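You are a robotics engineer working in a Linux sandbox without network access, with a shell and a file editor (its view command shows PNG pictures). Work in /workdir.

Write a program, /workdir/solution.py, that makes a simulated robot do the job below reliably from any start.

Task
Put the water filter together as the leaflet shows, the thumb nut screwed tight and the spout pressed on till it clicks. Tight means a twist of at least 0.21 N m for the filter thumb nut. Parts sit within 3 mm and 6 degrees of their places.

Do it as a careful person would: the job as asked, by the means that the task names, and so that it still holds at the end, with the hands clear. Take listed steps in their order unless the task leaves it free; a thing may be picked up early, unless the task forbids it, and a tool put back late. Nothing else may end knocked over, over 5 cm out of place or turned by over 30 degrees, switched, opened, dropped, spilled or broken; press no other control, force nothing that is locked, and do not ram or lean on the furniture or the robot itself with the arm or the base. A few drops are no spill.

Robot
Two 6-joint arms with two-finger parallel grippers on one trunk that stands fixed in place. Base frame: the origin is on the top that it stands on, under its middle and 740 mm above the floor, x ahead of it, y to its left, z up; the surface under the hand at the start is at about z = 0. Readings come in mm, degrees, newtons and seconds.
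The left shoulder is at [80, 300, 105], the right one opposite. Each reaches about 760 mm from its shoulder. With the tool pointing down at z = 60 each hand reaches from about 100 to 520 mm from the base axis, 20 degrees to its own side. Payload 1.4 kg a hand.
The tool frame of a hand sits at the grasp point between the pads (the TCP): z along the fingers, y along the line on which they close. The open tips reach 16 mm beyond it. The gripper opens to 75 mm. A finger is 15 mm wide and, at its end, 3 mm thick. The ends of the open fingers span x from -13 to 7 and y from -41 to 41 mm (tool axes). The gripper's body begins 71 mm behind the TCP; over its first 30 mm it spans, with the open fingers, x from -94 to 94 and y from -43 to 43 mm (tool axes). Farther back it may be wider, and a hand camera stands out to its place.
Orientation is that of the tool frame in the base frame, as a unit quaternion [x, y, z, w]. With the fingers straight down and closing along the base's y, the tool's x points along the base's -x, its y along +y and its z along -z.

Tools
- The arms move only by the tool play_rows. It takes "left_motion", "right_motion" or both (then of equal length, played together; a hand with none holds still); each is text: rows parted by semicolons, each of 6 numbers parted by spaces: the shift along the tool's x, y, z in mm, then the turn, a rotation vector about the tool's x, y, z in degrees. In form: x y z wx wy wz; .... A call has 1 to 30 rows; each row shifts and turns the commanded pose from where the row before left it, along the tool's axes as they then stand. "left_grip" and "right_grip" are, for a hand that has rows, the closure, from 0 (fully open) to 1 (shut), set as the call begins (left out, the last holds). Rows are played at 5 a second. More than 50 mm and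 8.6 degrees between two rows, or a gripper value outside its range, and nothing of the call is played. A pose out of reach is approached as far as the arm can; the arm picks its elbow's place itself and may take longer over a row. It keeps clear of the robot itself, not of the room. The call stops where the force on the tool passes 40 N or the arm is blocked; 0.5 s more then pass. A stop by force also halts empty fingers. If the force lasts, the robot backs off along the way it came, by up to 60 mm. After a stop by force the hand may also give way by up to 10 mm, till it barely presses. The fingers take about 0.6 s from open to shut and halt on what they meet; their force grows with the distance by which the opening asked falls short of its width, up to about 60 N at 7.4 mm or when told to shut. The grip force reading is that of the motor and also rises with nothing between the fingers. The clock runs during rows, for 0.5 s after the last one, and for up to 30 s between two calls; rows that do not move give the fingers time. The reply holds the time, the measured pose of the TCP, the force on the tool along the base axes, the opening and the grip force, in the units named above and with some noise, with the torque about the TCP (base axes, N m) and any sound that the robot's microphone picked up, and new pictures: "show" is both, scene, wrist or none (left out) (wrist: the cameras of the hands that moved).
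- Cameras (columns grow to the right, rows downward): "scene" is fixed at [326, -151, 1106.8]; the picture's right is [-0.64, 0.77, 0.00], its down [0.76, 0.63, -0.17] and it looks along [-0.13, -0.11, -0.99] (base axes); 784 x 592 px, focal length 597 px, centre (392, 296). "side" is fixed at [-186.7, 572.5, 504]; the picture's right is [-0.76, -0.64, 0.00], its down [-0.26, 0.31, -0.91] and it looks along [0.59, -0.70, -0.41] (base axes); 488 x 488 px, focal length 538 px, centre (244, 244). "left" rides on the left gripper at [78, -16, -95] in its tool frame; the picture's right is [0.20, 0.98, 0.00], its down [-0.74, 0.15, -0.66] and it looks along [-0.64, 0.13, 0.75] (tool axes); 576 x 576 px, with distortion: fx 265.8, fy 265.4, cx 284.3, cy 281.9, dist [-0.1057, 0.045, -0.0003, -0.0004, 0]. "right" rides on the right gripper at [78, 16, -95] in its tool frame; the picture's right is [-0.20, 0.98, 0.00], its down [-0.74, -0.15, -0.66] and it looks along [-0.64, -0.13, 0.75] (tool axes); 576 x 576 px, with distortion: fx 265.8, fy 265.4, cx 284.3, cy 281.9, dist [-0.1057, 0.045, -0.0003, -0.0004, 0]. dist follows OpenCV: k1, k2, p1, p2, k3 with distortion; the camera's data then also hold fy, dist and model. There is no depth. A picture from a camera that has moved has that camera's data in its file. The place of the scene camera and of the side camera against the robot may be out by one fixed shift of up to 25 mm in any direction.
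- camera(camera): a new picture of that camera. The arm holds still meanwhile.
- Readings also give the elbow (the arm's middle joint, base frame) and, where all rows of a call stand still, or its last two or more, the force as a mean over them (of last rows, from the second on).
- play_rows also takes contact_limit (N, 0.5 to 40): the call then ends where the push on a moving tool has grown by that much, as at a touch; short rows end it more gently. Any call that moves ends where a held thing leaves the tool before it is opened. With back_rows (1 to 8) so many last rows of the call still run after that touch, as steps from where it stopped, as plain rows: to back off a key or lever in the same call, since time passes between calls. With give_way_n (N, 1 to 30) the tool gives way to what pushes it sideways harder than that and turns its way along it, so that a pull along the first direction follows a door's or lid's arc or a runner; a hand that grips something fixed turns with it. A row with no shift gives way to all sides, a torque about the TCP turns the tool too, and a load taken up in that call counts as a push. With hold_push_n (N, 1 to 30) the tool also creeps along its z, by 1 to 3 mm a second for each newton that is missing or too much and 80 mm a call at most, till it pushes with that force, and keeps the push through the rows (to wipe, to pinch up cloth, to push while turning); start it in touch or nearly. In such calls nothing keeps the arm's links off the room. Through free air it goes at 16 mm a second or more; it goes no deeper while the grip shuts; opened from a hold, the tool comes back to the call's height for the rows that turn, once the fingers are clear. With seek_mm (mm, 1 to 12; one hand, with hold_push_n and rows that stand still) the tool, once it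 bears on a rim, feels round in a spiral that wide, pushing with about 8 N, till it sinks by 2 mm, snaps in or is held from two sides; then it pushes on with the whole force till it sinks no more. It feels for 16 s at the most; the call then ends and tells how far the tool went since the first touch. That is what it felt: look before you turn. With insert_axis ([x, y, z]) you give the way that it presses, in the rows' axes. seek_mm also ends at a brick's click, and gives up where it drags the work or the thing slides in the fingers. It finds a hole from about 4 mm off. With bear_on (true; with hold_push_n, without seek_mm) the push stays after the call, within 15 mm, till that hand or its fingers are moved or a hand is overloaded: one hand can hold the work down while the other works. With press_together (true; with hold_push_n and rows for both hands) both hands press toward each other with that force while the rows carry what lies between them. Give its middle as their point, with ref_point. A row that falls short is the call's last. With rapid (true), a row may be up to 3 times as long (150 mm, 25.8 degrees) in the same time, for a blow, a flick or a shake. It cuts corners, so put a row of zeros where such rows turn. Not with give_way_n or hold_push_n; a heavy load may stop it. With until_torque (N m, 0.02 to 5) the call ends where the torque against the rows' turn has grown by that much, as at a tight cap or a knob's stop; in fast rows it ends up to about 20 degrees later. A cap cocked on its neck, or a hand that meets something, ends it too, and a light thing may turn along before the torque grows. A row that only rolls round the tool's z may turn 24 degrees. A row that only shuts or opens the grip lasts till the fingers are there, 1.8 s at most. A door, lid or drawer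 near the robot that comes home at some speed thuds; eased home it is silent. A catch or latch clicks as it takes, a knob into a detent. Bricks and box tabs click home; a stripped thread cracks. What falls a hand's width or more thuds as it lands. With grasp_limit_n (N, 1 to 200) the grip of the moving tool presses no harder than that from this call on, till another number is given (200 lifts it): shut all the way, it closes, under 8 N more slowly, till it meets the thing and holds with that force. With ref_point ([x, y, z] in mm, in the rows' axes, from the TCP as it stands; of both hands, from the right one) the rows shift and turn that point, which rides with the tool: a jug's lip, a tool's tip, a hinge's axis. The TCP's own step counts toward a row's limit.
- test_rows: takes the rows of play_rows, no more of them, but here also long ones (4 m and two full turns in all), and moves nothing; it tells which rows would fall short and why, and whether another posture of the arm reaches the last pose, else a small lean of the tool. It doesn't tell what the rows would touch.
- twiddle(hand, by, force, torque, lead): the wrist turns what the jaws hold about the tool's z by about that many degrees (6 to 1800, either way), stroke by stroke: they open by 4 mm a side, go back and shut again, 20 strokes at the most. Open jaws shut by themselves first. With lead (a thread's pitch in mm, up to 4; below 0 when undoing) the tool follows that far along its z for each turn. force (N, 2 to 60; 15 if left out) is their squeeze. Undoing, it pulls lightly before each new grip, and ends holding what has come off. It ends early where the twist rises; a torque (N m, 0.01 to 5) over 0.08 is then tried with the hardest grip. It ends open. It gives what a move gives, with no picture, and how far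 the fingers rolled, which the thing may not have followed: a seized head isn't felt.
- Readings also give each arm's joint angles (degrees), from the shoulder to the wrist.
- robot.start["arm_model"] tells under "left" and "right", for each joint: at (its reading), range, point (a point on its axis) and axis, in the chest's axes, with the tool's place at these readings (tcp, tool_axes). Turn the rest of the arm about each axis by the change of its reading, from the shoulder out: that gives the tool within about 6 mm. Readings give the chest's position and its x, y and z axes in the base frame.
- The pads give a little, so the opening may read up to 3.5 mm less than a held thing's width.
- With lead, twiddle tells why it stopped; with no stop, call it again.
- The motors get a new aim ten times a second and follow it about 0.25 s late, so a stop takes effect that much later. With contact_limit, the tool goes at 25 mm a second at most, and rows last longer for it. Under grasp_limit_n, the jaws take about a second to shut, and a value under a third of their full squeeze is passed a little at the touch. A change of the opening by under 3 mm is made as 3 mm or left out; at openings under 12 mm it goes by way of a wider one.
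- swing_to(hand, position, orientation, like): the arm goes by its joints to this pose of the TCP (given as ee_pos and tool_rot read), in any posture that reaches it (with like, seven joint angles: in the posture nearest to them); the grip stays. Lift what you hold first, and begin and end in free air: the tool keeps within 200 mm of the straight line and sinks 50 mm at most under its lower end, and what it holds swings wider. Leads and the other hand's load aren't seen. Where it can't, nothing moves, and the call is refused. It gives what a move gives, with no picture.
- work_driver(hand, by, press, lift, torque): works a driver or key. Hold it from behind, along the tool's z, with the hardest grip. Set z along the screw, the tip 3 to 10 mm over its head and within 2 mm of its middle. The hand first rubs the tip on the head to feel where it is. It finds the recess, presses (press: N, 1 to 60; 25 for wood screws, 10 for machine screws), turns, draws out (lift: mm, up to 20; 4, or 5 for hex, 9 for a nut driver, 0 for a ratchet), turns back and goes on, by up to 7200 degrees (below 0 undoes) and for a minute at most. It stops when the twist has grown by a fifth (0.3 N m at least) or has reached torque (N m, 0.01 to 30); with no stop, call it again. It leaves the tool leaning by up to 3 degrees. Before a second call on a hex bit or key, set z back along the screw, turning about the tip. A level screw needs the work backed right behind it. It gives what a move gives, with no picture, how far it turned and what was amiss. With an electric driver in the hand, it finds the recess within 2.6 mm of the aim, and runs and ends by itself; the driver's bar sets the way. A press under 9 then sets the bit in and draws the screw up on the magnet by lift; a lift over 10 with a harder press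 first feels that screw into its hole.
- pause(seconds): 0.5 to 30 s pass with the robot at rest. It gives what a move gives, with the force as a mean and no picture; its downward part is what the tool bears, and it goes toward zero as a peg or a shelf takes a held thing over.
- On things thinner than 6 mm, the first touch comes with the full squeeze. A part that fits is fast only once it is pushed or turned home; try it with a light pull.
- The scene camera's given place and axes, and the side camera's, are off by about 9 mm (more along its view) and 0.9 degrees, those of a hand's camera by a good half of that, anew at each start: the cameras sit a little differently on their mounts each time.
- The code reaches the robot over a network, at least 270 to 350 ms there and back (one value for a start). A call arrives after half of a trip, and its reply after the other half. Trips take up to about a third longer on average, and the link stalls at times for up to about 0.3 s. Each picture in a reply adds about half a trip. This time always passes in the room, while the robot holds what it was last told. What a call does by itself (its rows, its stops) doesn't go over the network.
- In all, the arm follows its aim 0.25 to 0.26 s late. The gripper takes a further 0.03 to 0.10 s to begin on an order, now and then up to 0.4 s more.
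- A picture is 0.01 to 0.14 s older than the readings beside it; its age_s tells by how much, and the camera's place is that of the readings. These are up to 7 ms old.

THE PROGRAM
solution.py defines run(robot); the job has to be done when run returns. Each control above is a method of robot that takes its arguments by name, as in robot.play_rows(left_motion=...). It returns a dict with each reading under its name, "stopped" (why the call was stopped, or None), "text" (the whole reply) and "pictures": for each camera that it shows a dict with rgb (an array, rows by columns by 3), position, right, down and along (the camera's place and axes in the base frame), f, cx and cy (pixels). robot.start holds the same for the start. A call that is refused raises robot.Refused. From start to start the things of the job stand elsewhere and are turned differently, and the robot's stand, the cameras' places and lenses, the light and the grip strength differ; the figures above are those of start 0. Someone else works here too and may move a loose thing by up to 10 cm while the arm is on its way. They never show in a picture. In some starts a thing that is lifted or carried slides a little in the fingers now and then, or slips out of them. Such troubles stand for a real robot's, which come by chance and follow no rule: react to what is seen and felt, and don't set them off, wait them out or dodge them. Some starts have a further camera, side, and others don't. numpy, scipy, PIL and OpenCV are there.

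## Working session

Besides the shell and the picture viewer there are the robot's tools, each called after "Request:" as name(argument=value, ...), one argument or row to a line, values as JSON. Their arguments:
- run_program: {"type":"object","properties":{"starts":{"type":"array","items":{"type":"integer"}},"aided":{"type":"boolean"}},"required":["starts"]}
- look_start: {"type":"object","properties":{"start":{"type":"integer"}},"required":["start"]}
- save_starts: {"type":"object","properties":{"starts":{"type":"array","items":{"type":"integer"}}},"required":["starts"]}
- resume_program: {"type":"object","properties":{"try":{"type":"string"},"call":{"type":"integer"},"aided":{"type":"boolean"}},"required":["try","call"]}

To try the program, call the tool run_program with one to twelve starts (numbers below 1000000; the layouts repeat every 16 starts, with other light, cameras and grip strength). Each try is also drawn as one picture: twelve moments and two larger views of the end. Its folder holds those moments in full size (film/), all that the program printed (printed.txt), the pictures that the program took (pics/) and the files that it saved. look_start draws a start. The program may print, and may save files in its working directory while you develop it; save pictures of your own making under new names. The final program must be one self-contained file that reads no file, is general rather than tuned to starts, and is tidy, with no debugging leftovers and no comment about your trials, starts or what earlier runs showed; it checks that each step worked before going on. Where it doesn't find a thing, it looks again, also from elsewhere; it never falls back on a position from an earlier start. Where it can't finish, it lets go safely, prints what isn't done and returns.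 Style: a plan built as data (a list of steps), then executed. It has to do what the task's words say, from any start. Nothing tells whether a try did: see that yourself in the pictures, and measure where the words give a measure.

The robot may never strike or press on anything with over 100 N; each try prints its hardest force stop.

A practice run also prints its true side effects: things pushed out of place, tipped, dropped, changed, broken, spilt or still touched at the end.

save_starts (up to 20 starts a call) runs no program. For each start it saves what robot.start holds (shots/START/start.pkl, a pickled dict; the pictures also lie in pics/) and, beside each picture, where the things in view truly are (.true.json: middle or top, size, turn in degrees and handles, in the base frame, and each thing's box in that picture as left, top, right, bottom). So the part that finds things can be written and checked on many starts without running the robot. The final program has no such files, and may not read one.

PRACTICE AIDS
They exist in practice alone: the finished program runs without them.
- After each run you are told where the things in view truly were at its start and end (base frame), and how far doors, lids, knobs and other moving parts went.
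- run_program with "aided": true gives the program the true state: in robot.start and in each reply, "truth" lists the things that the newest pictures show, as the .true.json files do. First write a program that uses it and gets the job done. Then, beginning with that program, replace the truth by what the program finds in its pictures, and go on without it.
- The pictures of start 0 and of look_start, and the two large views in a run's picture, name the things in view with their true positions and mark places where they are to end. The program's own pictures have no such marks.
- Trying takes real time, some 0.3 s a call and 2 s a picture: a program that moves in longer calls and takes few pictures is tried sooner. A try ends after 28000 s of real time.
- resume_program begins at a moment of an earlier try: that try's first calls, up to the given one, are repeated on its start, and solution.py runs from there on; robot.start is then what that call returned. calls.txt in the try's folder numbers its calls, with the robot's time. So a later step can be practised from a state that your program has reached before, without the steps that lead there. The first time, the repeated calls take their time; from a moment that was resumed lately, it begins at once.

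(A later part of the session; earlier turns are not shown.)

```bash
cd /workdir && ls && wc -l src/*.py && cat mk.sh && cat src/a_geom.py src/b_belief.py src/c_view.py
```

```text
D.pkl
D3_0.5.pkl
D3_1.0.pkl
D3_1.5.pkl
D3_1.6.pkl
D3_2.2.pkl
b3.py
bund.py
bund2.py
cams.pkl
crop.py
dbg.py
dev.py
dims.py
disc_cases.pkl
e1.py
e2.py
ed.py
errm.py
exp1.py
exp2.py
exp3.py
f1.py
fing.pkl
fing.py
fing2.pkl
fing2.py
fingm.py
j2.py
j3.py
j4.py
j5.py
j6.py
j7.py
jt.py
k1.py
k2.py
kin.py
log.txt
mk.sh
mock.py
mock2.py
mont.py
off.py
old
pics
poses.pkl
r1.py
replay.py
runs
shots
solution.py
src
start0
sub.py
t1.py
t10.py
t11.py
t12.py
t13.py
t14.py
t15.py
t16.py
t17.py
t18.py
t19.py
t2.py
t20.py
t21.py
t22.pkl
t22.py
t23.py
t24.py
t25.py
t26.py
t27.py
t28.py
t29.py
t3.py
t30.py
t30a.pkl
t30b.pkl
t31.py
t32.py
t33.py
t34.py
t35.py
t36.py
t37.py
t38.py
t39.py
t4.py
t40.py
t41.py
t42.py
t5.py
t6.py
t7.py
t8.py
t9.py
v
x1.py
x10.py
x2.py
x3.py
x4.py
x5.py
x6.py
x7.py
x8.py
x9.py
xf.py
xr.py
xs.py
zoom.py
   151 src/a_geom.py
    63 src/b_belief.py
   111 src/c_view.py
   198 src/d_shapes.py
   228 src/e_sight.py
   226 src/f_arm.py
   306 src/g_cell.py
   637 src/h_job.py
    48 src/i_plan.py
  1968 total
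#!/bin/bash
cd /workdir && cat src/*.py dbg.py $1 > solution.py && python3 -c "import ast;ast.parse(open('solution.py').read())"
from contextlib import suppress
from copy import copy
from functools import partial
from itertools import product

import cv2
import numpy as np
from scipy.linalg import block_diag
from scipy.spatial.transform import Rotation

# ---------------------------------------------------------------- geometry

EX, EY, EZ = np.eye(3)
TOOL_DOWN = np.diag([-1.0, 1.0, -1.0])


def turn(axis, degrees):
    return cv2.Rodrigues(np.asarray(axis, float) * np.radians(degrees))[0]


def rotvec(matrix):
    return Rotation.from_matrix(matrix).as_rotvec(degrees=True)


def unit(vector):
    return np.asarray(vector, float) / np.linalg.norm(vector)


def wrap(degrees):
    return (degrees + 180.0) % 360.0 - 180.0


def bearing(vector):
    return np.degrees(np.arctan2(vector[1], vector[0]))


def heading(degrees):
    return np.array([np.cos(np.radians(degrees)), np.sin(np.radians(degrees)), 0.0])


def righted(axes):
    """The same axes, turned the shortest way till their z points up."""
    across = np.cross(axes[:, 2], EZ)
    return turn(unit(across + 1e-9), np.degrees(np.arctan2(np.linalg.norm(across), axes[2, 2]))) @ axes


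def at_height(point, z):
    return np.array([point[0], point[1], z], float)


def attitude(yaw, pitch):
    """Tool axes with level jaws and the fingers leaning from straight down toward `yaw`."""
    return turn(EZ, yaw) @ turn(EY, -pitch) @ TOOL_DOWN


class Pose:
    """A rigid placement: axes (columns) and origin."""

    def __init__(self, axes=None, origin=(0.0, 0.0, 0.0)):
        self.axes = np.eye(3) if axes is None else np.asarray(axes, float)
        self.origin = np.asarray(origin, float)

    def __mul__(self, other):
        return Pose(self.axes @ other.axes, self.axes @ other.origin + self.origin)

    def __call__(self, points):
        return np.asarray(points, float) @ self.axes.T + self.origin

    def inverse(self):
        return Pose(self.axes.T, -self.axes.T @ self.origin)

    def nudged(self, step):
        """Shifted by step[:3] (mm) and turned about the origin by step[3:] (degrees), outer axes."""
        return Pose(turn(step[3:], 1.0) @ self.axes, self.origin + step[:3])

    def toppled(self):
        return self.axes[2, 2] < 0.5

    def minus(self, other):
        return np.r_[self.origin - other.origin, rotvec(self.axes @ other.axes.T)]


UPRIGHT = Pose()


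class Kinematics:
    """Joints: waist, shoulder, elbow, wrist pitch, wrist swing, roll; measured from the arm's foot."""

    UPPER, FORE, FORE_RISE, WRIST = 264.0, 252.25, 13.76, 73.8
    TCP = np.array([44.0, 0.0, 166.5])
    LOW = np.array([-140.0, -88.0, 2.0, -88.0, -88.0, -118.0])
    HIGH = np.array([140.0, 118.0, 160.0, 88.0, 88.0, 118.0])

    @classmethod
    def chain(cls, q):
        """Elbow and wrist positions, and the pose of the tool."""
        waist = turn(EZ, q[0])
        a, b = np.radians([q[1], q[1] + q[2] - cls.FORE_RISE])
        elbow = np.array([20.0 + cls.UPPER * np.sin(a), 0.0, cls.UPPER * np.cos(a)])
        wrist = elbow + cls.FORE * np.array([np.sin(b), 0.0, np.cos(b)])
        pitched = turn(EY, q[1] + q[2] + q[3] - 180.0)
        axes = waist @ pitched @ turn(EX, q[4]) @ turn(EZ, q[5]) @ TOOL_DOWN
        return waist @ elbow, waist @ wrist, Pose(axes, waist @ (wrist - cls.WRIST * pitched[:, 2]) + axes @ cls.TCP)

    @classmethod
    def forward(cls, q):
        return cls.chain(q)[2]

    @classmethod
    def inverse(cls, pose):
        """Joint angles for a pose; beyond the length of the arm the elbow comes out straight."""
        centre = pose(-cls.TCP)
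        waist = bearing(centre)
        m = turn(EZ, -waist) @ pose.axes @ TOOL_DOWN
        pitch, swing, roll = np.arctan2(m[0, 2], m[2, 2]), -np.arcsin(m[1, 2]), np.arctan2(m[1, 0], m[1, 1])
        out = np.hypot(centre[0], centre[1]) - 20.0 + cls.WRIST * np.sin(pitch)
        up = centre[2] + cls.WRIST * np.cos(pitch)
        bend = np.arccos(np.clip((out ** 2 + up ** 2 - cls.UPPER ** 2 - cls.FORE ** 2) / (2 * cls.UPPER * cls.FORE), -1, 1))
        shoulder = np.arctan2(out, up) - np.arctan2(cls.FORE * np.sin(bend), cls.UPPER + cls.FORE * np.cos(bend))
        elbow = bend + np.radians(cls.FORE_RISE)
        return np.r_[waist, np.degrees([shoulder, elbow, pitch + np.pi - shoulder - elbow, swing, roll])]

    @classmethod
    def margin(cls, q):
        """Degrees left to the nearest joint stop or to a stretched elbow."""
        return min(np.min(q - cls.LOW), np.min(cls.HIGH - q), q[2] - 30.0)

    @classmethod
    def linkage(cls, q):
        """A point on each joint's axis, the axes, and the pose of the tool."""
        elbow, wrist, tool = cls.chain(q)
        centre = tool(-cls.TCP)
        level = heading(q[0] + 90.0)
        points = np.array([[0.0, 0.0, 0.0], 20.0 * heading(q[0]), elbow, wrist, centre, centre])
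        return points, np.array([EZ, level, level, level, np.cross(level, unit(wrist - centre)), -tool.axes[:, 2]]), tool

    @classmethod
    def twists(cls, q):
        """The shift (at the foot) and turn that a degree of each joint gives the hand."""
        points, axes, _ = cls.linkage(q)
        return np.vstack([np.radians(np.cross(points, axes)).T, axes.T])

    @classmethod
    def loads(cls, q):
        """The levers (dm) by which like weights at the elbow, wrist and hand turn each joint."""
        points, axes, tool = cls.linkage(q)
        weights = [(points[2], 2), (points[3], 3), (tool([-40.0, 0.0, -110.0]), 6)]
        return sum((axes[:, 1] * (at[0] - points[:, 0]) - axes[:, 0] * (at[1] - points[:, 1])) * (np.arange(6) < borne)
                   for at, borne in weights) / 100.0


# ---------------------------------------------------------------- what is known, and how well

class Belief:
    """The joint covariance of everything that the pictures refine: arms, cameras and things."""

    def __init__(self):
        self.members = []
        self.cover = np.zeros((0, 0))

    def join(self, member, spread):
        member.slots = len(self.cover) + np.arange(len(spread))
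        self.members.append(member)
        self.cover = block_diag(self.cover, np.diag(np.square(spread)))

    def shift(self, step):
        for member in self.members:
            member.shift(step[member.slots])

    def loosen(self, slots, spread, keep=1.0):
        factor = np.ones(len(self.cover))
        factor[slots] = keep
        self.cover *= np.outer(factor, factor)
        self.cover[slots, slots] += np.square(spread)


def levered(jacobian, lever):
    """The Jacobian of a point that rides on a frame, `lever` away from its origin."""
    return np.vstack([jacobian[:3] + np.radians(np.cross(jacobian[3:].T, lever).T), jacobian[3:]])


class Frame:
    """An uncertain placement, in the room or riding on a parent."""

    def __init__(self, belief, local, spread, parent=None):
        self.belief, self.local, self.parent = belief, local, parent
        belief.join(self, spread)

    @property
    def pose(self):
        return self.parent.pose * self.local if self.parent else self.local

    def shift(self, step):
        self.local = self.local.nudged(step)

    def put(self, pose, spread, parent=None):
        self.local, self.parent = parent.pose.inverse() * pose if parent else pose, parent
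        self.belief.loosen(self.slots, spread, keep=0.0)

    def loosen(self, spread, pivot=None):
        """Allow for a further shift, and a turn about a pivot (in the parent's axes)."""
        root = levered(np.diag(spread), np.zeros(3) if pivot is None else self.local.origin - pivot)
        self.belief.cover[np.ix_(self.slots, self.slots)] += root @ root.T

    def jacobian(self):
        """Shift and turn of the frame, in the room's axes, for each entry of the belief."""
        result, axes = np.zeros((6, len(self.belief.cover))), np.eye(3)
        if self.parent:
            axes = self.parent.pose.axes
            result = levered(self.parent.jacobian(), axes @ self.local.origin)
        result[:, self.slots] = block_diag(axes, axes)
        return result


# ---------------------------------------------------------------- pictures

TONES = np.array([[0.3, 0.5, 0.2], [0.8, -0.8, 0.0], [0.35, 0.35, -0.7]], np.float32)


def told_pose(picture):
    u, _, v = np.linalg.svd(np.array([picture["right"], picture["down"], picture["along"]], float).T)
    return Pose(u @ v, picture["position"])


def sample(image, pixels):
    """Values of an image at an array of (column, row) pairs with two leading axes."""
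    return cv2.remap(image, pixels.astype(np.float32), None, cv2.INTER_LINEAR, borderMode=cv2.BORDER_REPLICATE)


def ramp(value, low, high):
    return np.clip((value - low) / (high - low), 0.0, 1.0)


class View:
    """A picture with its lens, prepared for measuring edges and colours."""

    def __init__(self, picture, camera):
        self.rgb, self.camera, self.eye = np.asarray(picture["rgb"]), camera, camera.pose
        self.focal = np.array([picture["f"], picture.get("fy", picture["f"])], float)
        self.centre = np.array([picture["cx"], picture["cy"]], float) - 0.5
        self.radial = np.array(picture.get("dist", [0.0, 0.0])[:2], float)
        self.smooth = cv2.GaussianBlur(self.rgb.astype(np.float32), (0, 0), 0.7)
        self.tones = cv2.transform(np.sqrt(self.smooth + 8.0) * 16.0, TONES)
        self.open = np.pad(np.ones(np.array(self.rgb.shape[:2]) - 8, np.float32), 4)
        self.maps, self.in_front = {}, None

    def project(self, points):
        """Pixels of points given in the camera's axes."""
        flat = points[..., :2] / np.maximum(points[..., 2:], 1.0)
        r2 = np.minimum(flat[..., :1] ** 2 + flat[..., 1:] ** 2, 4.0)
        return flat * (1 + self.radial[0] * r2 + self.radial[1] * r2 ** 2) * self.focal + self.centre

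    def shows(self, points):
        """Which points of the room lie in the picture; for a hand's camera only the near ones count."""
        seen = self.eye.inverse()(points)
        pixels = self.project(seen)
        return ((seen[:, 2] > 40.0) & (np.linalg.norm(seen, axis=1) < (610.0 if self.camera.parent else np.inf))
                & np.all((pixels > 0.0) & (pixels < self.open.shape[::-1]), 1))

    def trace(self, points, halves):
        """Pixels, half lengths (as vectors) and normals of edge pieces given in the camera's axes."""
        pixels = self.project(points)
        along = (self.project(points + 0.1 * halves) - pixels) * 10.0
        return pixels, along, along[..., ::-1] * [1.0, -1.0] / (np.linalg.norm(along, axis=-1, keepdims=True) + 1e-9)

    def block(self, points):
        """Leave out of all measuring what lies behind the hull of these points (camera's axes)."""
        hull = cv2.convexHull(np.clip(self.project(points), -3000, 3000).astype(np.int32))
        cv2.fillConvexPoly(self.open, hull, 0.0)
        cv2.polylines(self.open, [hull], True, 0.0, 6)

    def nearest_edges(self, pixels, along, normals, spread, gains):
        """For each piece, the offset of the likeliest edge along its normal and a weight for it."""
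        reach = np.ceil(2.5 * spread + 2.0)
        offsets = np.arange(-reach, reach + 0.01, 0.5)
        line = pixels[:, None] + offsets[:, None] * normals[:, None]
        profile = sum(sample(self.smooth, line + k * along[:, None]) for k in np.linspace(-0.8, 0.8, 5)) / 5.0 + 8.0
        profile = (5.3 * profile ** 1.5 / profile.mean(1, keepdims=True)) @ TONES.T * gains
        strength = np.linalg.norm(profile[:, 2:] - profile[:, :-2], axis=-1)
        before, here, after = strength[:, :-2], strength[:, 1:-1], strength[:, 2:]
        peak = (here > before) & (here >= after)
        place = offsets[2:-2] + 0.25 * (before - after) / np.minimum(before - 2 * here + after, -1e-6) * peak
        clear = np.maximum(here ** 2 - 2.0 * sample(self.slopes(gains)[1], pixels[:, None]), 0.0)
        odds = peak * clear / (clear + 16.0) * (1 + here / 30.0) * np.exp(-0.5 * (place / spread) ** 2)
        pick = np.arange(len(pixels)), np.argmax(odds, 1)
        return place[pick], odds[pick] / (odds.sum(1) + 0.15)

    def slopes(self, gains):
        """Maps of the edges' doubled direction, and of the grain: the energy of slopes that follow no edge."""
        if gains not in self.maps:
            smooth = cv2.GaussianBlur(self.tones, (0, 0), 0.5) * np.float32(gains)
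            dx, dy = (cv2.Sobel(smooth, cv2.CV_32F, *d, scale=0.125) for d in ((1, 0), (0, 1)))
            tensor = np.dstack([np.sum(dx * dx - dy * dy, -1), np.sum(2 * dx * dy, -1), np.sum(dx * dx + dy * dy, -1)])
            a, b, energy = cv2.split(cv2.GaussianBlur(tensor, (0, 0), 3.0))
            grain = cv2.erode(energy - np.hypot(a, b), np.ones((9, 9), np.uint8))
            self.maps[gains] = tensor[..., :2] * (self.open / (tensor[..., 2] + 12.0))[..., None], grain
        return self.maps[gains]

    def edge_support(self, pixels, normals, blur, gains):
        """Up to 1 for each piece: how clearly an edge with that normal runs through it."""
        if (gains, blur) not in self.maps:
            self.maps[gains, blur] = cv2.GaussianBlur(self.slopes(gains)[0], (0, 0), blur) * np.hypot(1.0, blur / 2.0)
        field = sample(self.maps[gains, blur], pixels)
        nx, ny = normals[..., 0], normals[..., 1]
        return np.clip(field[..., 0] * (nx * nx - ny * ny) + field[..., 1] * 2 * nx * ny, -0.1, 1.0)

    def colours(self):
        """For each colour name, a map of how well the pixels answer to it."""
        if "colours" not in self.maps:
            pixels = self.smooth[::6, ::6].reshape(-1, 3)
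            light = pixels.mean(1)
            plain = (np.ptp(pixels, axis=1) < 0.25 * light) & (light > np.median(light))
            grey = np.median(pixels[plain], axis=0) if plain.any() else np.full(3, 170.0)
            hue, rich, value = cv2.split(cv2.cvtColor((self.smooth + 5.0) / grey.astype(np.float32), cv2.COLOR_RGB2HSV))
            dull = ramp(rich, 0.6, 0.4)
            self.maps["colours"] = {
                "red": ramp(np.abs(wrap(hue)), 22, 12) * ramp(rich, 0.25, 0.45),
                "orange": ramp(np.abs(hue - 30), 20, 13) * ramp(rich, 0.3, 0.5),
                "blue": ramp(np.abs(hue - 218), 30, 18) * ramp(rich, 0.3, 0.5),
                "white": ramp(value, 0.8, 1.1) * ramp(rich, 0.3, 0.2),
                "black": ramp(value, 0.55, 0.3) * dull,
                "slate": ramp(value, 0.9, 0.7) * ramp(value, 0.1, 0.2) * dull * ramp(np.abs(hue - 205), 70, 45)}
        return self.maps["colours"]
```

```bash
cd /workdir && cat src/d_shapes.py src/e_sight.py
```

```text
# ---------------------------------------------------------------- shapes

class Shape:
    """Edges of a thing as short pieces, and the upright tubes that it fills.

    A piece with a radius is the outline of a round bar. An edge shows where one of its two
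    faces is turned to the camera; a soft edge only where the other one is turned away.
    `gains` weigh the steps in brightness, red to green and yellow to blue at its edges,
    `fuzz` is the error of their place in pixels, and `least` the share of them that has to match.
    """

    def __init__(self, height, radius, turns=None, gains=(1.0, 1.0, 1.0), fuzz=0.5, least=0.55):
        self.height, self.radius, self.gains, self.fuzz, self.least = height, radius, gains, fuzz, least
        self.turns, self.turned = turns, turns is not None
        self.pieces = np.zeros((0, 14))
        self.tubes = []
        self.hull = []
        self.coats = []
        self.postures = []

    def curve(self, points, radius=0.0, faces=None):
        points = np.asarray(points, float)
        half = np.diff(points, axis=0) / 2.0
        outward = np.cross(half, EZ) / np.linalg.norm(half, axis=1, keepdims=True)
        normals = {"up": EZ + 0 * half, "down": -EZ + 0 * half, "out": outward, "in": -outward, "any": 0 * half}
        first, second, *soft = (faces or "any any").split()
        for signed in (radius, -radius) if radius else (0.0,):
            rows = np.c_[points[:-1] + half, half, np.full(len(half), signed), normals[first], normals[second], np.full(len(half), len(soft))]
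            self.pieces = np.vstack([self.pieces, rows])
        return self

    def circle(self, radius, z, faces=None, x=0.0, bar=0.0, density=1.3):
        count = int(np.clip(radius * density, 10, 40))
        return self.curve([heading(a) * radius / np.cos(np.pi / count) + [x, 0.0, z]
                           for a in np.linspace(0.0, 360.0, count + 1)], bar, faces)

    def bar(self, radius, low, high, x=0.0, step=6.0):
        count = max(int((high - low) / step + 0.5), 1)
        return self.curve([[x, 0.0, z] for z in np.linspace(low, high, count + 1)], radius)

    def solid(self, radius, low, high, x=0.0, bore=0.0):
        self.tubes.append((x, bore, radius, low, high))
        return self

    def post(self, radius, low, high, x=0.0, bore=0.0, foot="out down", chamfer=0.0):
        self.bar(radius, low, high, x).circle(radius - chamfer, high, "up out", x)
        if foot:
            self.circle(radius - chamfer, low, foot, x)
        if bore:
            self.circle(bore, high, "up up", x)
        return self.solid(radius, low, high, x, bore)

    def oblong(self, length, width, corner, z, faces, x=0.0, step=8.0):
        """A rectangle with round corners."""
        points = []
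        for k, (sx, sy) in enumerate([(1, 1), (-1, 1), (-1, -1), (1, -1)]):
            centre = np.array([x + sx * (length / 2 - corner), sy * (width / 2 - corner), z])
            points += [centre + corner * heading(90 * k + a) for a in np.linspace(0, 90, 6)]
            side = (width if k % 2 else length) - 2 * corner
            shares = np.linspace(0, side, int(side / step) + 1)[1:-1]
            points += list(points[-1] + np.outer(shares, heading(90 * k + 180)))
        return self.curve(points + points[:1], 0.0, faces)

    def paint(self, colour, radii, z, x=0.0, count=8):
        """Points on circles at which the thing has this colour."""
        self.coats.append((colour, np.array([heading(a + 20.0 * r) * r + [x, 0.0, z] for r in radii
                                             for a in np.arange(count) * 360.0 / count])))
        return self

    def bulk(self, radius, low, high, x=0.0):
        """Room that the hand has to keep out of, though it hides nothing."""
        self.hull.append((x, 0.0, radius, low, high))
        return self

    def topples(self, height, tilt=90.0, spins=(0.0,)):
        """It may also lie on its side, with the middle of its axis at this height."""
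        self.postures = [Pose(turn(EY, tilt) @ turn(EZ, spin), height * EZ) * Pose(None, -self.height / 2.0 * EZ) for spin in spins]
        return self

    def facing(self, eye):
        """Edge points and whether they show, for an eye given in the shape's own axes."""
        middle, half, radius = self.pieces[:, :3], self.pieces[:, 3:6], self.pieces[:, 6:7]
        sight = eye - middle
        sight = sight / np.linalg.norm(sight, axis=-1, keepdims=True)
        across = np.cross(half, sight)
        breadth = np.linalg.norm(across, axis=-1, keepdims=True)
        away, toward = np.sort([np.sum(sight * self.pieces[:, k:k + 3], -1) for k in (7, 10)], axis=0)
        turned = (toward > 0.08) & ((away < 0.05) | (self.pieces[:, 13] == 0.0))
        plain = ~self.pieces[:, 7:].any(1)
        slanted = breadth[..., 0] > 0.25 * np.linalg.norm(half, axis=1)
        return middle + radius * across / (breadth + 1e-9), (plain | turned) & slanted

    def hides(self, eye, points, slack):
        """Which of the points, given in the shape's own axes, lie behind its tubes."""
        hidden = np.zeros(len(points), bool)
        ray = eye - points
        ray[:, 2] += 1e-9
        for x, inner, outer, low, high in self.tubes:
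            ends = np.sort((np.array([[low - slack], [high + slack]]) - points[:, 2]) / ray[:, 2], axis=0)
            ends = np.clip(ends, 0.0, 1.0)
            flat = points[:, :2] - [x, 0.0]
            nearest = np.clip(-np.sum(flat * ray[:, :2], 1) / np.sum(ray[:, :2] ** 2, 1), *ends)
            reach = [np.linalg.norm(flat + t[:, None] * ray[:, :2], axis=1) for t in (*ends, nearest)]
            hidden |= (ends[1] > ends[0]) & (reach[2] < outer + slack) & (np.maximum(*reach[:2]) > inner - slack)
        return hidden


def cartridge(colour, radius, bore):
    return Shape(30.0, 22.0).post(radius, 0.2, 29.8, bore=bore).paint(colour, (11, 17), 30.0).topples(radius)


def disc_shape():
    shape = Shape(7.0, 22.0, gains=(0.3, 1.0, 2.0)).bar(22.1, 1.0, 6.0).solid(22.0, 0.6, 6.85, bore=6.5)
    return shape.circle(22.0, 6.85, "up out soft", density=2.0).circle(21.85, 0.6, "out down", density=2.0).paint("blue", (8, 20), 7.0)


def sleeve_shape():
    shape = Shape(116.0, 28.0, gains=(2.5, 2.5, 2.5), fuzz=1.3, least=0.46).bar(28.0, 0.0, 115.0)
    return shape.circle(27.8, 115.3).circle(27.9, 0.0, "out out").bulk(28.0, 0.0, 116.0).topples(28.0)


def plate_shape():
    """The base without its rod."""
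    shape = Shape(164.0, 70.0, (360.0, 15.0)).oblong(149.2, 99.4, 26.0, 20.1, "up out", 19.5).oblong(148.0, 98.8, 26.0, 0.2, "out out", 19.5)
    shape.post(35.0, 22.0, 31.9, bore=30.4, foot="out out").post(3.1, 27.0, 38.7, NIPPLE, foot=None).circle(9.9, 25.5, "up up", NIPPLE)
    return shape.paint("white", (41,), 22.0).paint("white", (17,), 22.0, NIPPLE).bulk(55.0, 0.0, 22.0).bulk(55.0, 0.0, 22.0, 42.0)


def base_shape():
    shape = plate_shape().bar(5.9, 28.0, 131.0).circle(5.8, 131.0, "up out soft").solid(5.9, 28.0, 131.0)
    return shape.bar(3.9, 137.0, 162.0).circle(3.9, 134.6, "out out").circle(3.0, 164.0, "up out").solid(3.9, 131.0, 163.5)


def spout_shape():
    shape = Shape(120.0, 14.0, (360.0, 30.0)).bar(8.8, 0.0, 24.0).solid(8.8, 0.0, 24.0)
    shape.circle(8.7, 0.2, "out down", density=3.2).circle(8.8, 24.2, "up out", density=2.3)
    shape.bar(3.7, 30.0, 96.0, step=11.0).solid(3.7, 24.0, 102.0)
    shape.bar(3.7, 88.0, 96.0, 40.4).circle(3.7, 87.5, "out down", 40.4).solid(3.7, 87.5, 102.0, 40.4)
    arch = np.array([[20.2 - 20.2 * np.cos(a), 0.0, 96.0 + 20.2 * np.sin(a)] for a in np.linspace(0, np.pi, 11)])
    for x, _, z in arch[2:-2]:
        shape.solid(3.2, z - 2.5, z + 2.5, x)
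    return shape.curve(arch, 3.7).bulk(4.0, 108.0, 119.0, 11.0).bulk(4.0, 108.0, 119.0, 29.0).topples(6.9, 93.0, (90.0, -90.0))


def finger_shape(gap, side):
    """The outlines of both fingers as the hand's own camera sees them."""
    lines = [(-1, (-4.3, 0.4, 17.9), (-55.6, -2.6, -39.0), 20), (-1, (4.9, -7.3, -9.3), (4.8, -3.1, 13.9), 6),
             (-1, (5.1, -25.1, -53.2), (5.2, -8.7, -14.4), 16), (-1, (4.8, -25.4, -60.4), (4.9, -25.3, -54.4), 4),
             (1, (-49.7, 2.1, -33.4), (-7.6, -0.5, 13.1), 18), (1, (-4.5, 0.0, 15.5), (3.4, 0.1, 15.8), 3),
             (1, (5.2, 2.9, 13.5), (5.3, 6.9, -9.8), 8), (1, (5.6, 8.3, -14.7), (5.6, 22.1, -47.4), 14),
             (1, (4.6, 23.6, -50.1), (4.3, 23.9, -62.7), 6)]
    shape = Shape(0.0, 0.0)
    for finger, start, end, count in lines:
        shape.curve((np.linspace(start, end, count + 1) + [0.0, finger * gap / 2, 0.0]) * [1, side, 1])
    return shape


def hand_blocks(gap):
    """The hand as a few convex blocks, in the tool's axes."""
    tip = np.array([[-5, 0, 17], [5, 0, 17], [5, 3.5, 17], [-5, 3.5, 17], [6, 9, -12], [-60, 0, -42], [6, 0, -72]])
    root = np.array([[6, 9, -12], [6, 26, -53], [6, 27, -72], [-60, 0, -42], [-60, 25, -72], [-75, 0, -72], [6, 0, -72]])
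    body = np.array([[x, y, z] for x in (-94, 0) for y in (-60, -30, 0, 30, 60) for z in (-62, -110)], float)
    return [(block + [0, gap / 2, 0]) * [1, finger, 1] for block in (tip, root) for finger in (-1, 1)] + [body]


def hand_balls(gap, side):
    """The hand as balls (x, y, z, radius) in the tool's axes."""
    finger = np.array([[2, 1.5, 14, 2], [-3, 1.5, 14, 2], [2, 2.5, 5, 3], [-10, 2.5, 6, 3], [1, 3.5, -8, 4], [-21, 3.5, -8, 4],
                       [-1, 7, -24, 7], [-18, 7, -24, 7], [-33, 7, -24, 7], [-4, 11, -42, 10], [-26, 11, -42, 10],
                       [-48, 11, -42, 10], [-6, 14, -58, 12], [-34, 14, -58, 12], [-62, 14, -58, 12], [-82, 10, -62, 11]], float)
    body = [[x, y, -75.0, 13.0] for x in np.linspace(-82, -6, 6) for y in np.linspace(-33, 33, 5)]
    rest = [[-44, 0, -125, 45], [-44, 0, -170, 45], [25, 5 * -side, -125, 14], [55, 10 * -side, -115, 14], [84, 16 * -side, -103, 19]]
    return np.vstack([(finger + [0, gap / 2, 0, 0]) * [1, f, 1, 1] for f in (-1, 1)] + [body, rest])


OPEN = 75.0
TIPS = np.array([-2.0, 0.0, 11.0])
NIPPLE = 72.0
FAINT = ("sleeve", "spout")
TRAY_FLOOR, RIBS = 6.0, 13.0
SHAPES = {
    "tray": Shape(18.0, 110.0, (180.0, 7.5), (0.5, 0.5, 0.5)).oblong(225.4, 265.9, 13.0, 17.6, "in in", step=14.0)
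    .oblong(223.2, 265.5, 13.0, 0.7, "out out", step=14.0).paint("slate", (35, 70, 100), TRAY_FLOOR, count=12),
    "ribs": Shape(RIBS, 0.0).curve([[9.0, -28.0, RIBS], [9.0, 28.0, RIBS]]).curve([[-9.0, -28.0, RIBS], [-9.0, 28.0, RIBS]]),
    "base": base_shape(),
    "plate": plate_shape(),
    "ring": Shape(4.0, 28.0).circle(25.7, 2.2, bar=2.3).paint("red", (26,), 3.0, count=16).bulk(28.0, 0.0, 4.0),
    "disc": disc_shape(),
    "carbon cartridge": cartridge("black", 22.1, 7.1),
    "resin cartridge": cartridge("orange", 22.2, 7.0),
    "mineral cartridge": cartridge("white", 22.3, 6.4),
    "sleeve": sleeve_shape(),
    "lid": Shape(16.0, 29.5).post(29.7, 6.4, 15.1, bore=4.35, chamfer=0.3).paint("white", (12, 25), 16.0),
    "nut": Shape(20.0, 16.0, least=0.48).post(15.85, 3.65, 17.9, chamfer=0.5).paint("black", (7, 12), 18.0).topples(15.85),
    "spout": spout_shape(),
}


# ---------------------------------------------------------------- fitting shapes to pictures

def lying(shift, yaw=0.0, tilt=0.03):
    """The uncertainty of a thing that rests on a level surface."""
    return np.array([shift, shift, 0.1, tilt, tilt, yaw])


class Thing(Frame):
    def __init__(self, belief, kind, pose, spread, parent=None, shape=None):
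        super().__init__(belief, pose, spread, parent)
        self.kind, self.shape = kind, shape or SHAPES[kind]
        self.match = self.shown = 0.0
        self.found = self.confirmed = self.doubted = self.fallen = False
        self.clues, self.hints, self.stray = [], [], 150.0
        self.pointing = np.zeros(3)

    def doubt(self, stray=150.0):
        """Note that it is not where it was, but probably within that distance."""
        if not self.doubted:
            self.clues, self.hints, self.stray = [], [], stray
        self.doubted = True

    def standing(self):
        """Whether it rests on the table or on other things, and is not in a hand."""
        return self.parent is None or isinstance(self.parent, Thing)

    def middle(self):
        return self.pose(self.shape.height / 2.0 * EZ)


class Outline:
    """The edge pieces of one thing that show in a view, and how they move with the belief."""

    def __init__(self, view, thing, others):
        eye, pose = view.camera.pose, thing.pose
        points, facing = thing.shape.facing(pose.inverse()(eye.origin))
        points = pose(points)
        seen = eye.inverse()(points)
        free = facing & (seen[:, 2] > 15.0) & ((sample(view.open, view.project(seen)[None])[0] > 0.99) | (thing is view.in_front))
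        for other in others:
            if free.any() and other.shape.tubes:
                back = other.pose.inverse()
                slack = -0.7 if other is thing or thing.parent is other or thing.parent is other.parent is not None else 2.0
                free[free] = ~other.shape.hides(back(eye.origin), back(points[free]), slack)
        self.thing, self.count, self.share = thing, free.sum(), free.sum() / max(facing.sum(), 1)
        if self.count:
            halves = thing.shape.pieces[free, 3:6] @ pose.axes.T @ eye.axes
            self.pixels, self.along, self.normals = view.trace(seen[free], halves)
            if thing.kind == "base" and np.linalg.norm(self.along, axis=1).sum() > 125.0:
                self.share = max(self.share, 0.3)
            slopes = np.stack([view.project(seen[free] + 0.01 * axis) - self.pixels for axis in eye.axes], -1) * 100.0
            lever = (points[free] - pose.origin)[:, None]
            relative = thing.jacobian() - levered(view.camera.jacobian(), pose.origin - eye.origin)
            self.motion = np.concatenate([slopes, np.radians(np.cross(lever, slopes))], -1) @ relative


def outlines(view, things, others):
    found = [Outline(view, thing, others) for thing in things]
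    return [outline for outline in found if outline.count >= 10]


def coat_factor(view, shape, pixels_of):
    """Between 0.25 and 1: how well the picture has the shape's colours at `pixels_of` its spots."""
    factor = 1.0
    for colour, spots in shape.coats:
        coat = sample(view.colours()[colour], pixels_of(spots)).mean(1)
        factor = factor * (0.25 + 0.75 * ramp(coat, 0.05, 0.65)) ** (1.0 / len(shape.coats))
    return factor


def rough_step(cover, view, lines):
    """A draw from the belief that lays some outlines onto the picture's edges, by sampling."""
    random = np.random.default_rng(len(lines))
    values, vectors = np.linalg.eigh(cover)
    root = vectors * np.sqrt(np.maximum(values, 0.0))
    picks = [random.permutation(line.count)[:max(120 // len(lines), 36)] for line in lines]
    motions = [line.motion[pick] @ root for line, pick in zip(lines, picks)]
    across = np.vstack([np.einsum("ka,kan->kn", line.normals[pick], motion) for line, pick, motion in zip(lines, picks, motions)])
    _, sizes, ways = np.linalg.svd(across / np.sqrt(len(across)), False)
    if np.linalg.norm(sizes) < 0.7:
        return np.zeros(len(root))
    sizes, ways = sizes[sizes > 0.2][:7], ways[sizes > 0.2][:7]
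    best, width = np.zeros((1, len(sizes))), np.full(len(sizes), 1.4)
    for blur in [b for b in (6.0, 6.0, 4.0, 3.0, 2.0) if b < 1.5 * np.linalg.norm(sizes)] + [1.4, 1.0, 0.7]:
        draws = np.vstack([best, best[random.integers(len(best), size=1500)] + random.normal(size=(1500, len(sizes))) * width])
        score = 0.0
        for line, pick, motion in zip(lines, picks, motions):
            shifts = (draws @ (motion @ ways.T).reshape(-1, len(sizes)).T).reshape(len(draws), -1, 2)
            support = view.edge_support(line.pixels[pick] + shifts, line.normals[pick], blur, line.thing.shape.gains).mean(1)
            if sizes[0] > 6.0:
                seen = view.camera.pose.inverse() * line.thing.pose
                support *= coat_factor(view, line.thing.shape, lambda spots: view.project(seen(spots)) + shifts.mean(1)[:, None])
            score = score + support / len(lines)
        best = draws[np.argsort(0.004 * np.sum(draws ** 2, 1) - score)[:30]]
        width = np.minimum(0.7, (0.5 if blur < 6.0 else 0.8) * blur / sizes)
    return root @ ways.T @ best[0]


def refine(belief, view, things, others, prior, total, spreads):
    """Gauss-Newton on the edges, the belief being `total` away from its prior; gives both anew."""
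    cover = prior
    for spread in spreads:
        rows, offsets, weights = [], [], []
        for line in outlines(view, things, others):
            offset, weight = view.nearest_edges(line.pixels, line.along, line.normals, spread, line.thing.shape.gains)
            line.thing.match = np.mean((np.abs(offset) < 1.2 * spread) * ramp(weight, 0.2, 0.6))
            rows.append(np.einsum("ka,kan->kn", line.normals, line.motion))
            offsets.append(offset)
            weights.append(weight / (line.thing.shape.fuzz ** 2 * (1.0 + line.count / 25.0)))
        if not rows:
            break
        rows, offsets, weights = np.vstack(rows), np.concatenate(offsets), np.concatenate(weights)
        step = np.zeros(len(total))
        for _ in range(3):
            weighted = rows.T * (weights / (1.0 + ((offsets - rows @ step) / (0.7 * spread)) ** 2))
            cover = np.linalg.solve(np.eye(len(total)) + prior @ (weighted @ rows), prior)
            step = cover @ (weighted @ (offsets + rows @ total)) - total
        belief.shift(step)
        total = total + step
    view.eye = view.camera.pose
    return (cover + cover.T) / 2.0, total


def absorb(belief, view, things, others):
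    """Match the things all together and the rest one by one; update the belief with those found."""
    prior, total, found = belief.cover.copy(), np.zeros(len(belief.cover)), []
    for thing in things:
        line = Outline(view, thing, others)
        thing.match, thing.found = 0.0, False
        near = np.linalg.norm(thing.pose(0.7 * thing.shape.height * EZ) - view.eye.origin) < 1.7 * view.focal[0]
        thing.shown = line.share * (near and line.count >= 16 and not (thing.fallen and thing.doubted))
    shown = sorted((thing for thing in things if thing.shown > 0.25), key=lambda thing: (thing.kind in FAINT, thing.kind == "tray", thing.shown < 0.7))
    trusted = [thing for thing in shown if thing.standing() and not thing.doubted and (thing.confirmed or thing.kind != "tray")]
    tries = [(trusted, 0.0)] + [([thing], 0.0) for thing in shown]
    tries += [([thing], 1.0) for thing in shown if thing.shown > 0.5 and not thing.parent]
    for group, nudge in tries:
        lines = outlines(view, [thing for thing in group if not thing.found], others)
        if not lines:
            continue
        group, extra = [line.thing for line in lines], np.zeros(len(total))
        extra[group[0].slots] = (nudge * lying(4.0, 5.0 * group[0].shape.turned)) ** 2
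        loose = belief.cover + np.diag(extra)
        step = rough_step(loose, view, lines)
        belief.shift(step)
        cover, step = refine(belief, view, group, others, loose, step, (1.6, 1.1, 0.8))
        good = [line.thing for line in lines if line.thing.match > line.thing.shape.least + 0.1 * nudge + max(5.0 / line.count - 0.15, 0.0)]
        if 2 * len(good) < len(group):
            belief.shift(-step)
            continue
        if len(good) < len(group):
            cover, step = refine(belief, view, good, others, loose, step, (1.0, 0.8))
        belief.cover, prior, total, found = cover, prior + np.diag(extra), total + step, found + good
        for thing in good:
            thing.found = True
    belief.cover, _ = refine(belief, view, found, others, prior, total, (1.0, 0.8))


def unexplained(view, things):
    """The same view with the things that are known left out."""
    rest = copy(view)
    rest.open, rest.maps = view.open.copy(), {"colours": view.colours()}
    for thing in things:
        points = (view.eye.inverse() * thing.pose)(thing.shape.pieces[:, :3])
        if thing.kind == "tray":
            for point, pixel in zip(points, view.project(points)):
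                if point[2] > 40.0:
                    cv2.circle(rest.open, pixel.astype(int), int(1.0 + 8.0 * view.focal[0] / np.linalg.norm(point)), 0.0, -1)
        elif thing.kind not in ("ribs", "spout") and points[:, 2].min() > 20.0:
            rest.block(points[(thing.shape.pieces[:, 2] < 40.0) | (thing.kind != "base")])
    return rest


def likeness(views, shape, axes, origins, blur, most):
    """How well some views show the shape at each of some places that lie close together.

    The lower, middle and upper third of the outline all have to show; `blur` is in mm.
    """
    support, room, count = np.zeros((3, len(origins), 3))
    for view in views:
        eye = view.eye
        back = eye.inverse()
        points, facing = shape.facing(axes.T @ (eye.origin - origins.mean(0)))
        pick = np.flatnonzero(facing)
        pick = pick[np.argsort(shape.pieces[pick, 2], kind="stable")][np.linspace(0, len(pick) - 1, most).astype(int)]
        pixels, _, normals = view.trace(back(origins[:, None] + points[pick] @ axes.T), shape.pieces[pick, 3:6] @ axes.T @ eye.axes)
        width = 2.0 ** np.round(np.log2(np.clip(blur * view.focal[0] / np.linalg.norm(eye.origin - origins.mean(0)), 0.5, 8.0)))
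        free = sample(view.open, pixels)
        coat = coat_factor(view, shape, lambda spots: view.project(back(origins[:, None] + spots @ axes.T)))
        support += ((view.edge_support(pixels, normals, width, shape.gains) * free).T * coat).T.reshape(len(origins), 3, -1).mean(2)
        room += free.reshape(len(origins), 3, -1).mean(2)
        count += 1.0
    return np.prod(np.maximum(support / np.maximum(room, 0.7 * count ** 0.7), 0.02), 1) ** (1.0 / 3.0)


def sightings(views, shape, posture, low, high, rest):
    """The best places (score, pose) for a shape in a posture between two corners, best first.

    `rest` turns points of the table into the places at which the thing could stand there.
    """
    def scores(origins, yaw, blur, most):
        pose = Pose(turn(EZ, yaw)) * posture
        return likeness(views, shape, pose.axes, origins + pose.origin, blur * step, most)

    span = shape.turns if posture is UPRIGHT else (360.0, 12.0 if shape.height > 50.0 else 30.0)
    turns = np.arange(0.0, *span) if span else np.zeros(1)
    step = float(np.clip(shape.radius / 6.0, 3.0 if posture is UPRIGHT else 5.0, 12.0))
    tile = np.mgrid[:16, :16, :1].reshape(3, -1).T * step
    seeds = []
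    for corner in np.mgrid[low[0]:high[0]:16 * step, low[1]:high[1]:16 * step].reshape(2, -1).T:
        origins = tile + at_height(corner, 0.0)
        origins = rest(origins[np.all(origins[:, :2] < high[:2], 1)])
        origins = origins[views[-1].shows(origins)]
        for yaw in turns if len(origins) else ():
            score = scores(origins, yaw, 0.4, 48)
            seeds += [(score[k], origins[k], yaw) for k in np.argsort(-score)[:3]]
    seeds.sort(key=lambda seed: -seed[0])
    tried, found = [], []
    for _, origin, yaw in seeds:
        if len(found) < 8 and all(np.linalg.norm(origin - o) > 2.5 * step or abs(wrap(yaw - y)) > 65.0 for o, y in tried):
            tried.append((origin, yaw))
            for share, blur, wide in ((0.5, 0.2, 2), (0.2, 0.08, 10), (0.08, 0.0, 2)):
                origins = origin + (np.mgrid[-2:3, -2:3, :1].reshape(3, -1).T * share * step)
                yaws = yaw + (np.arange(-wide, wide + 1) * share * span[1] if span else turns)
                table = np.array([scores(origins, y, blur, 150) for y in yaws])
                i, k = np.unravel_index(np.argmax(table), table.shape)
                origin, yaw = origins[k], yaws[i]
            found.append((table.max(), Pose(turn(EZ, yaw), origin) * posture))
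    return sorted(found, key=lambda pair: -pair[0])
```

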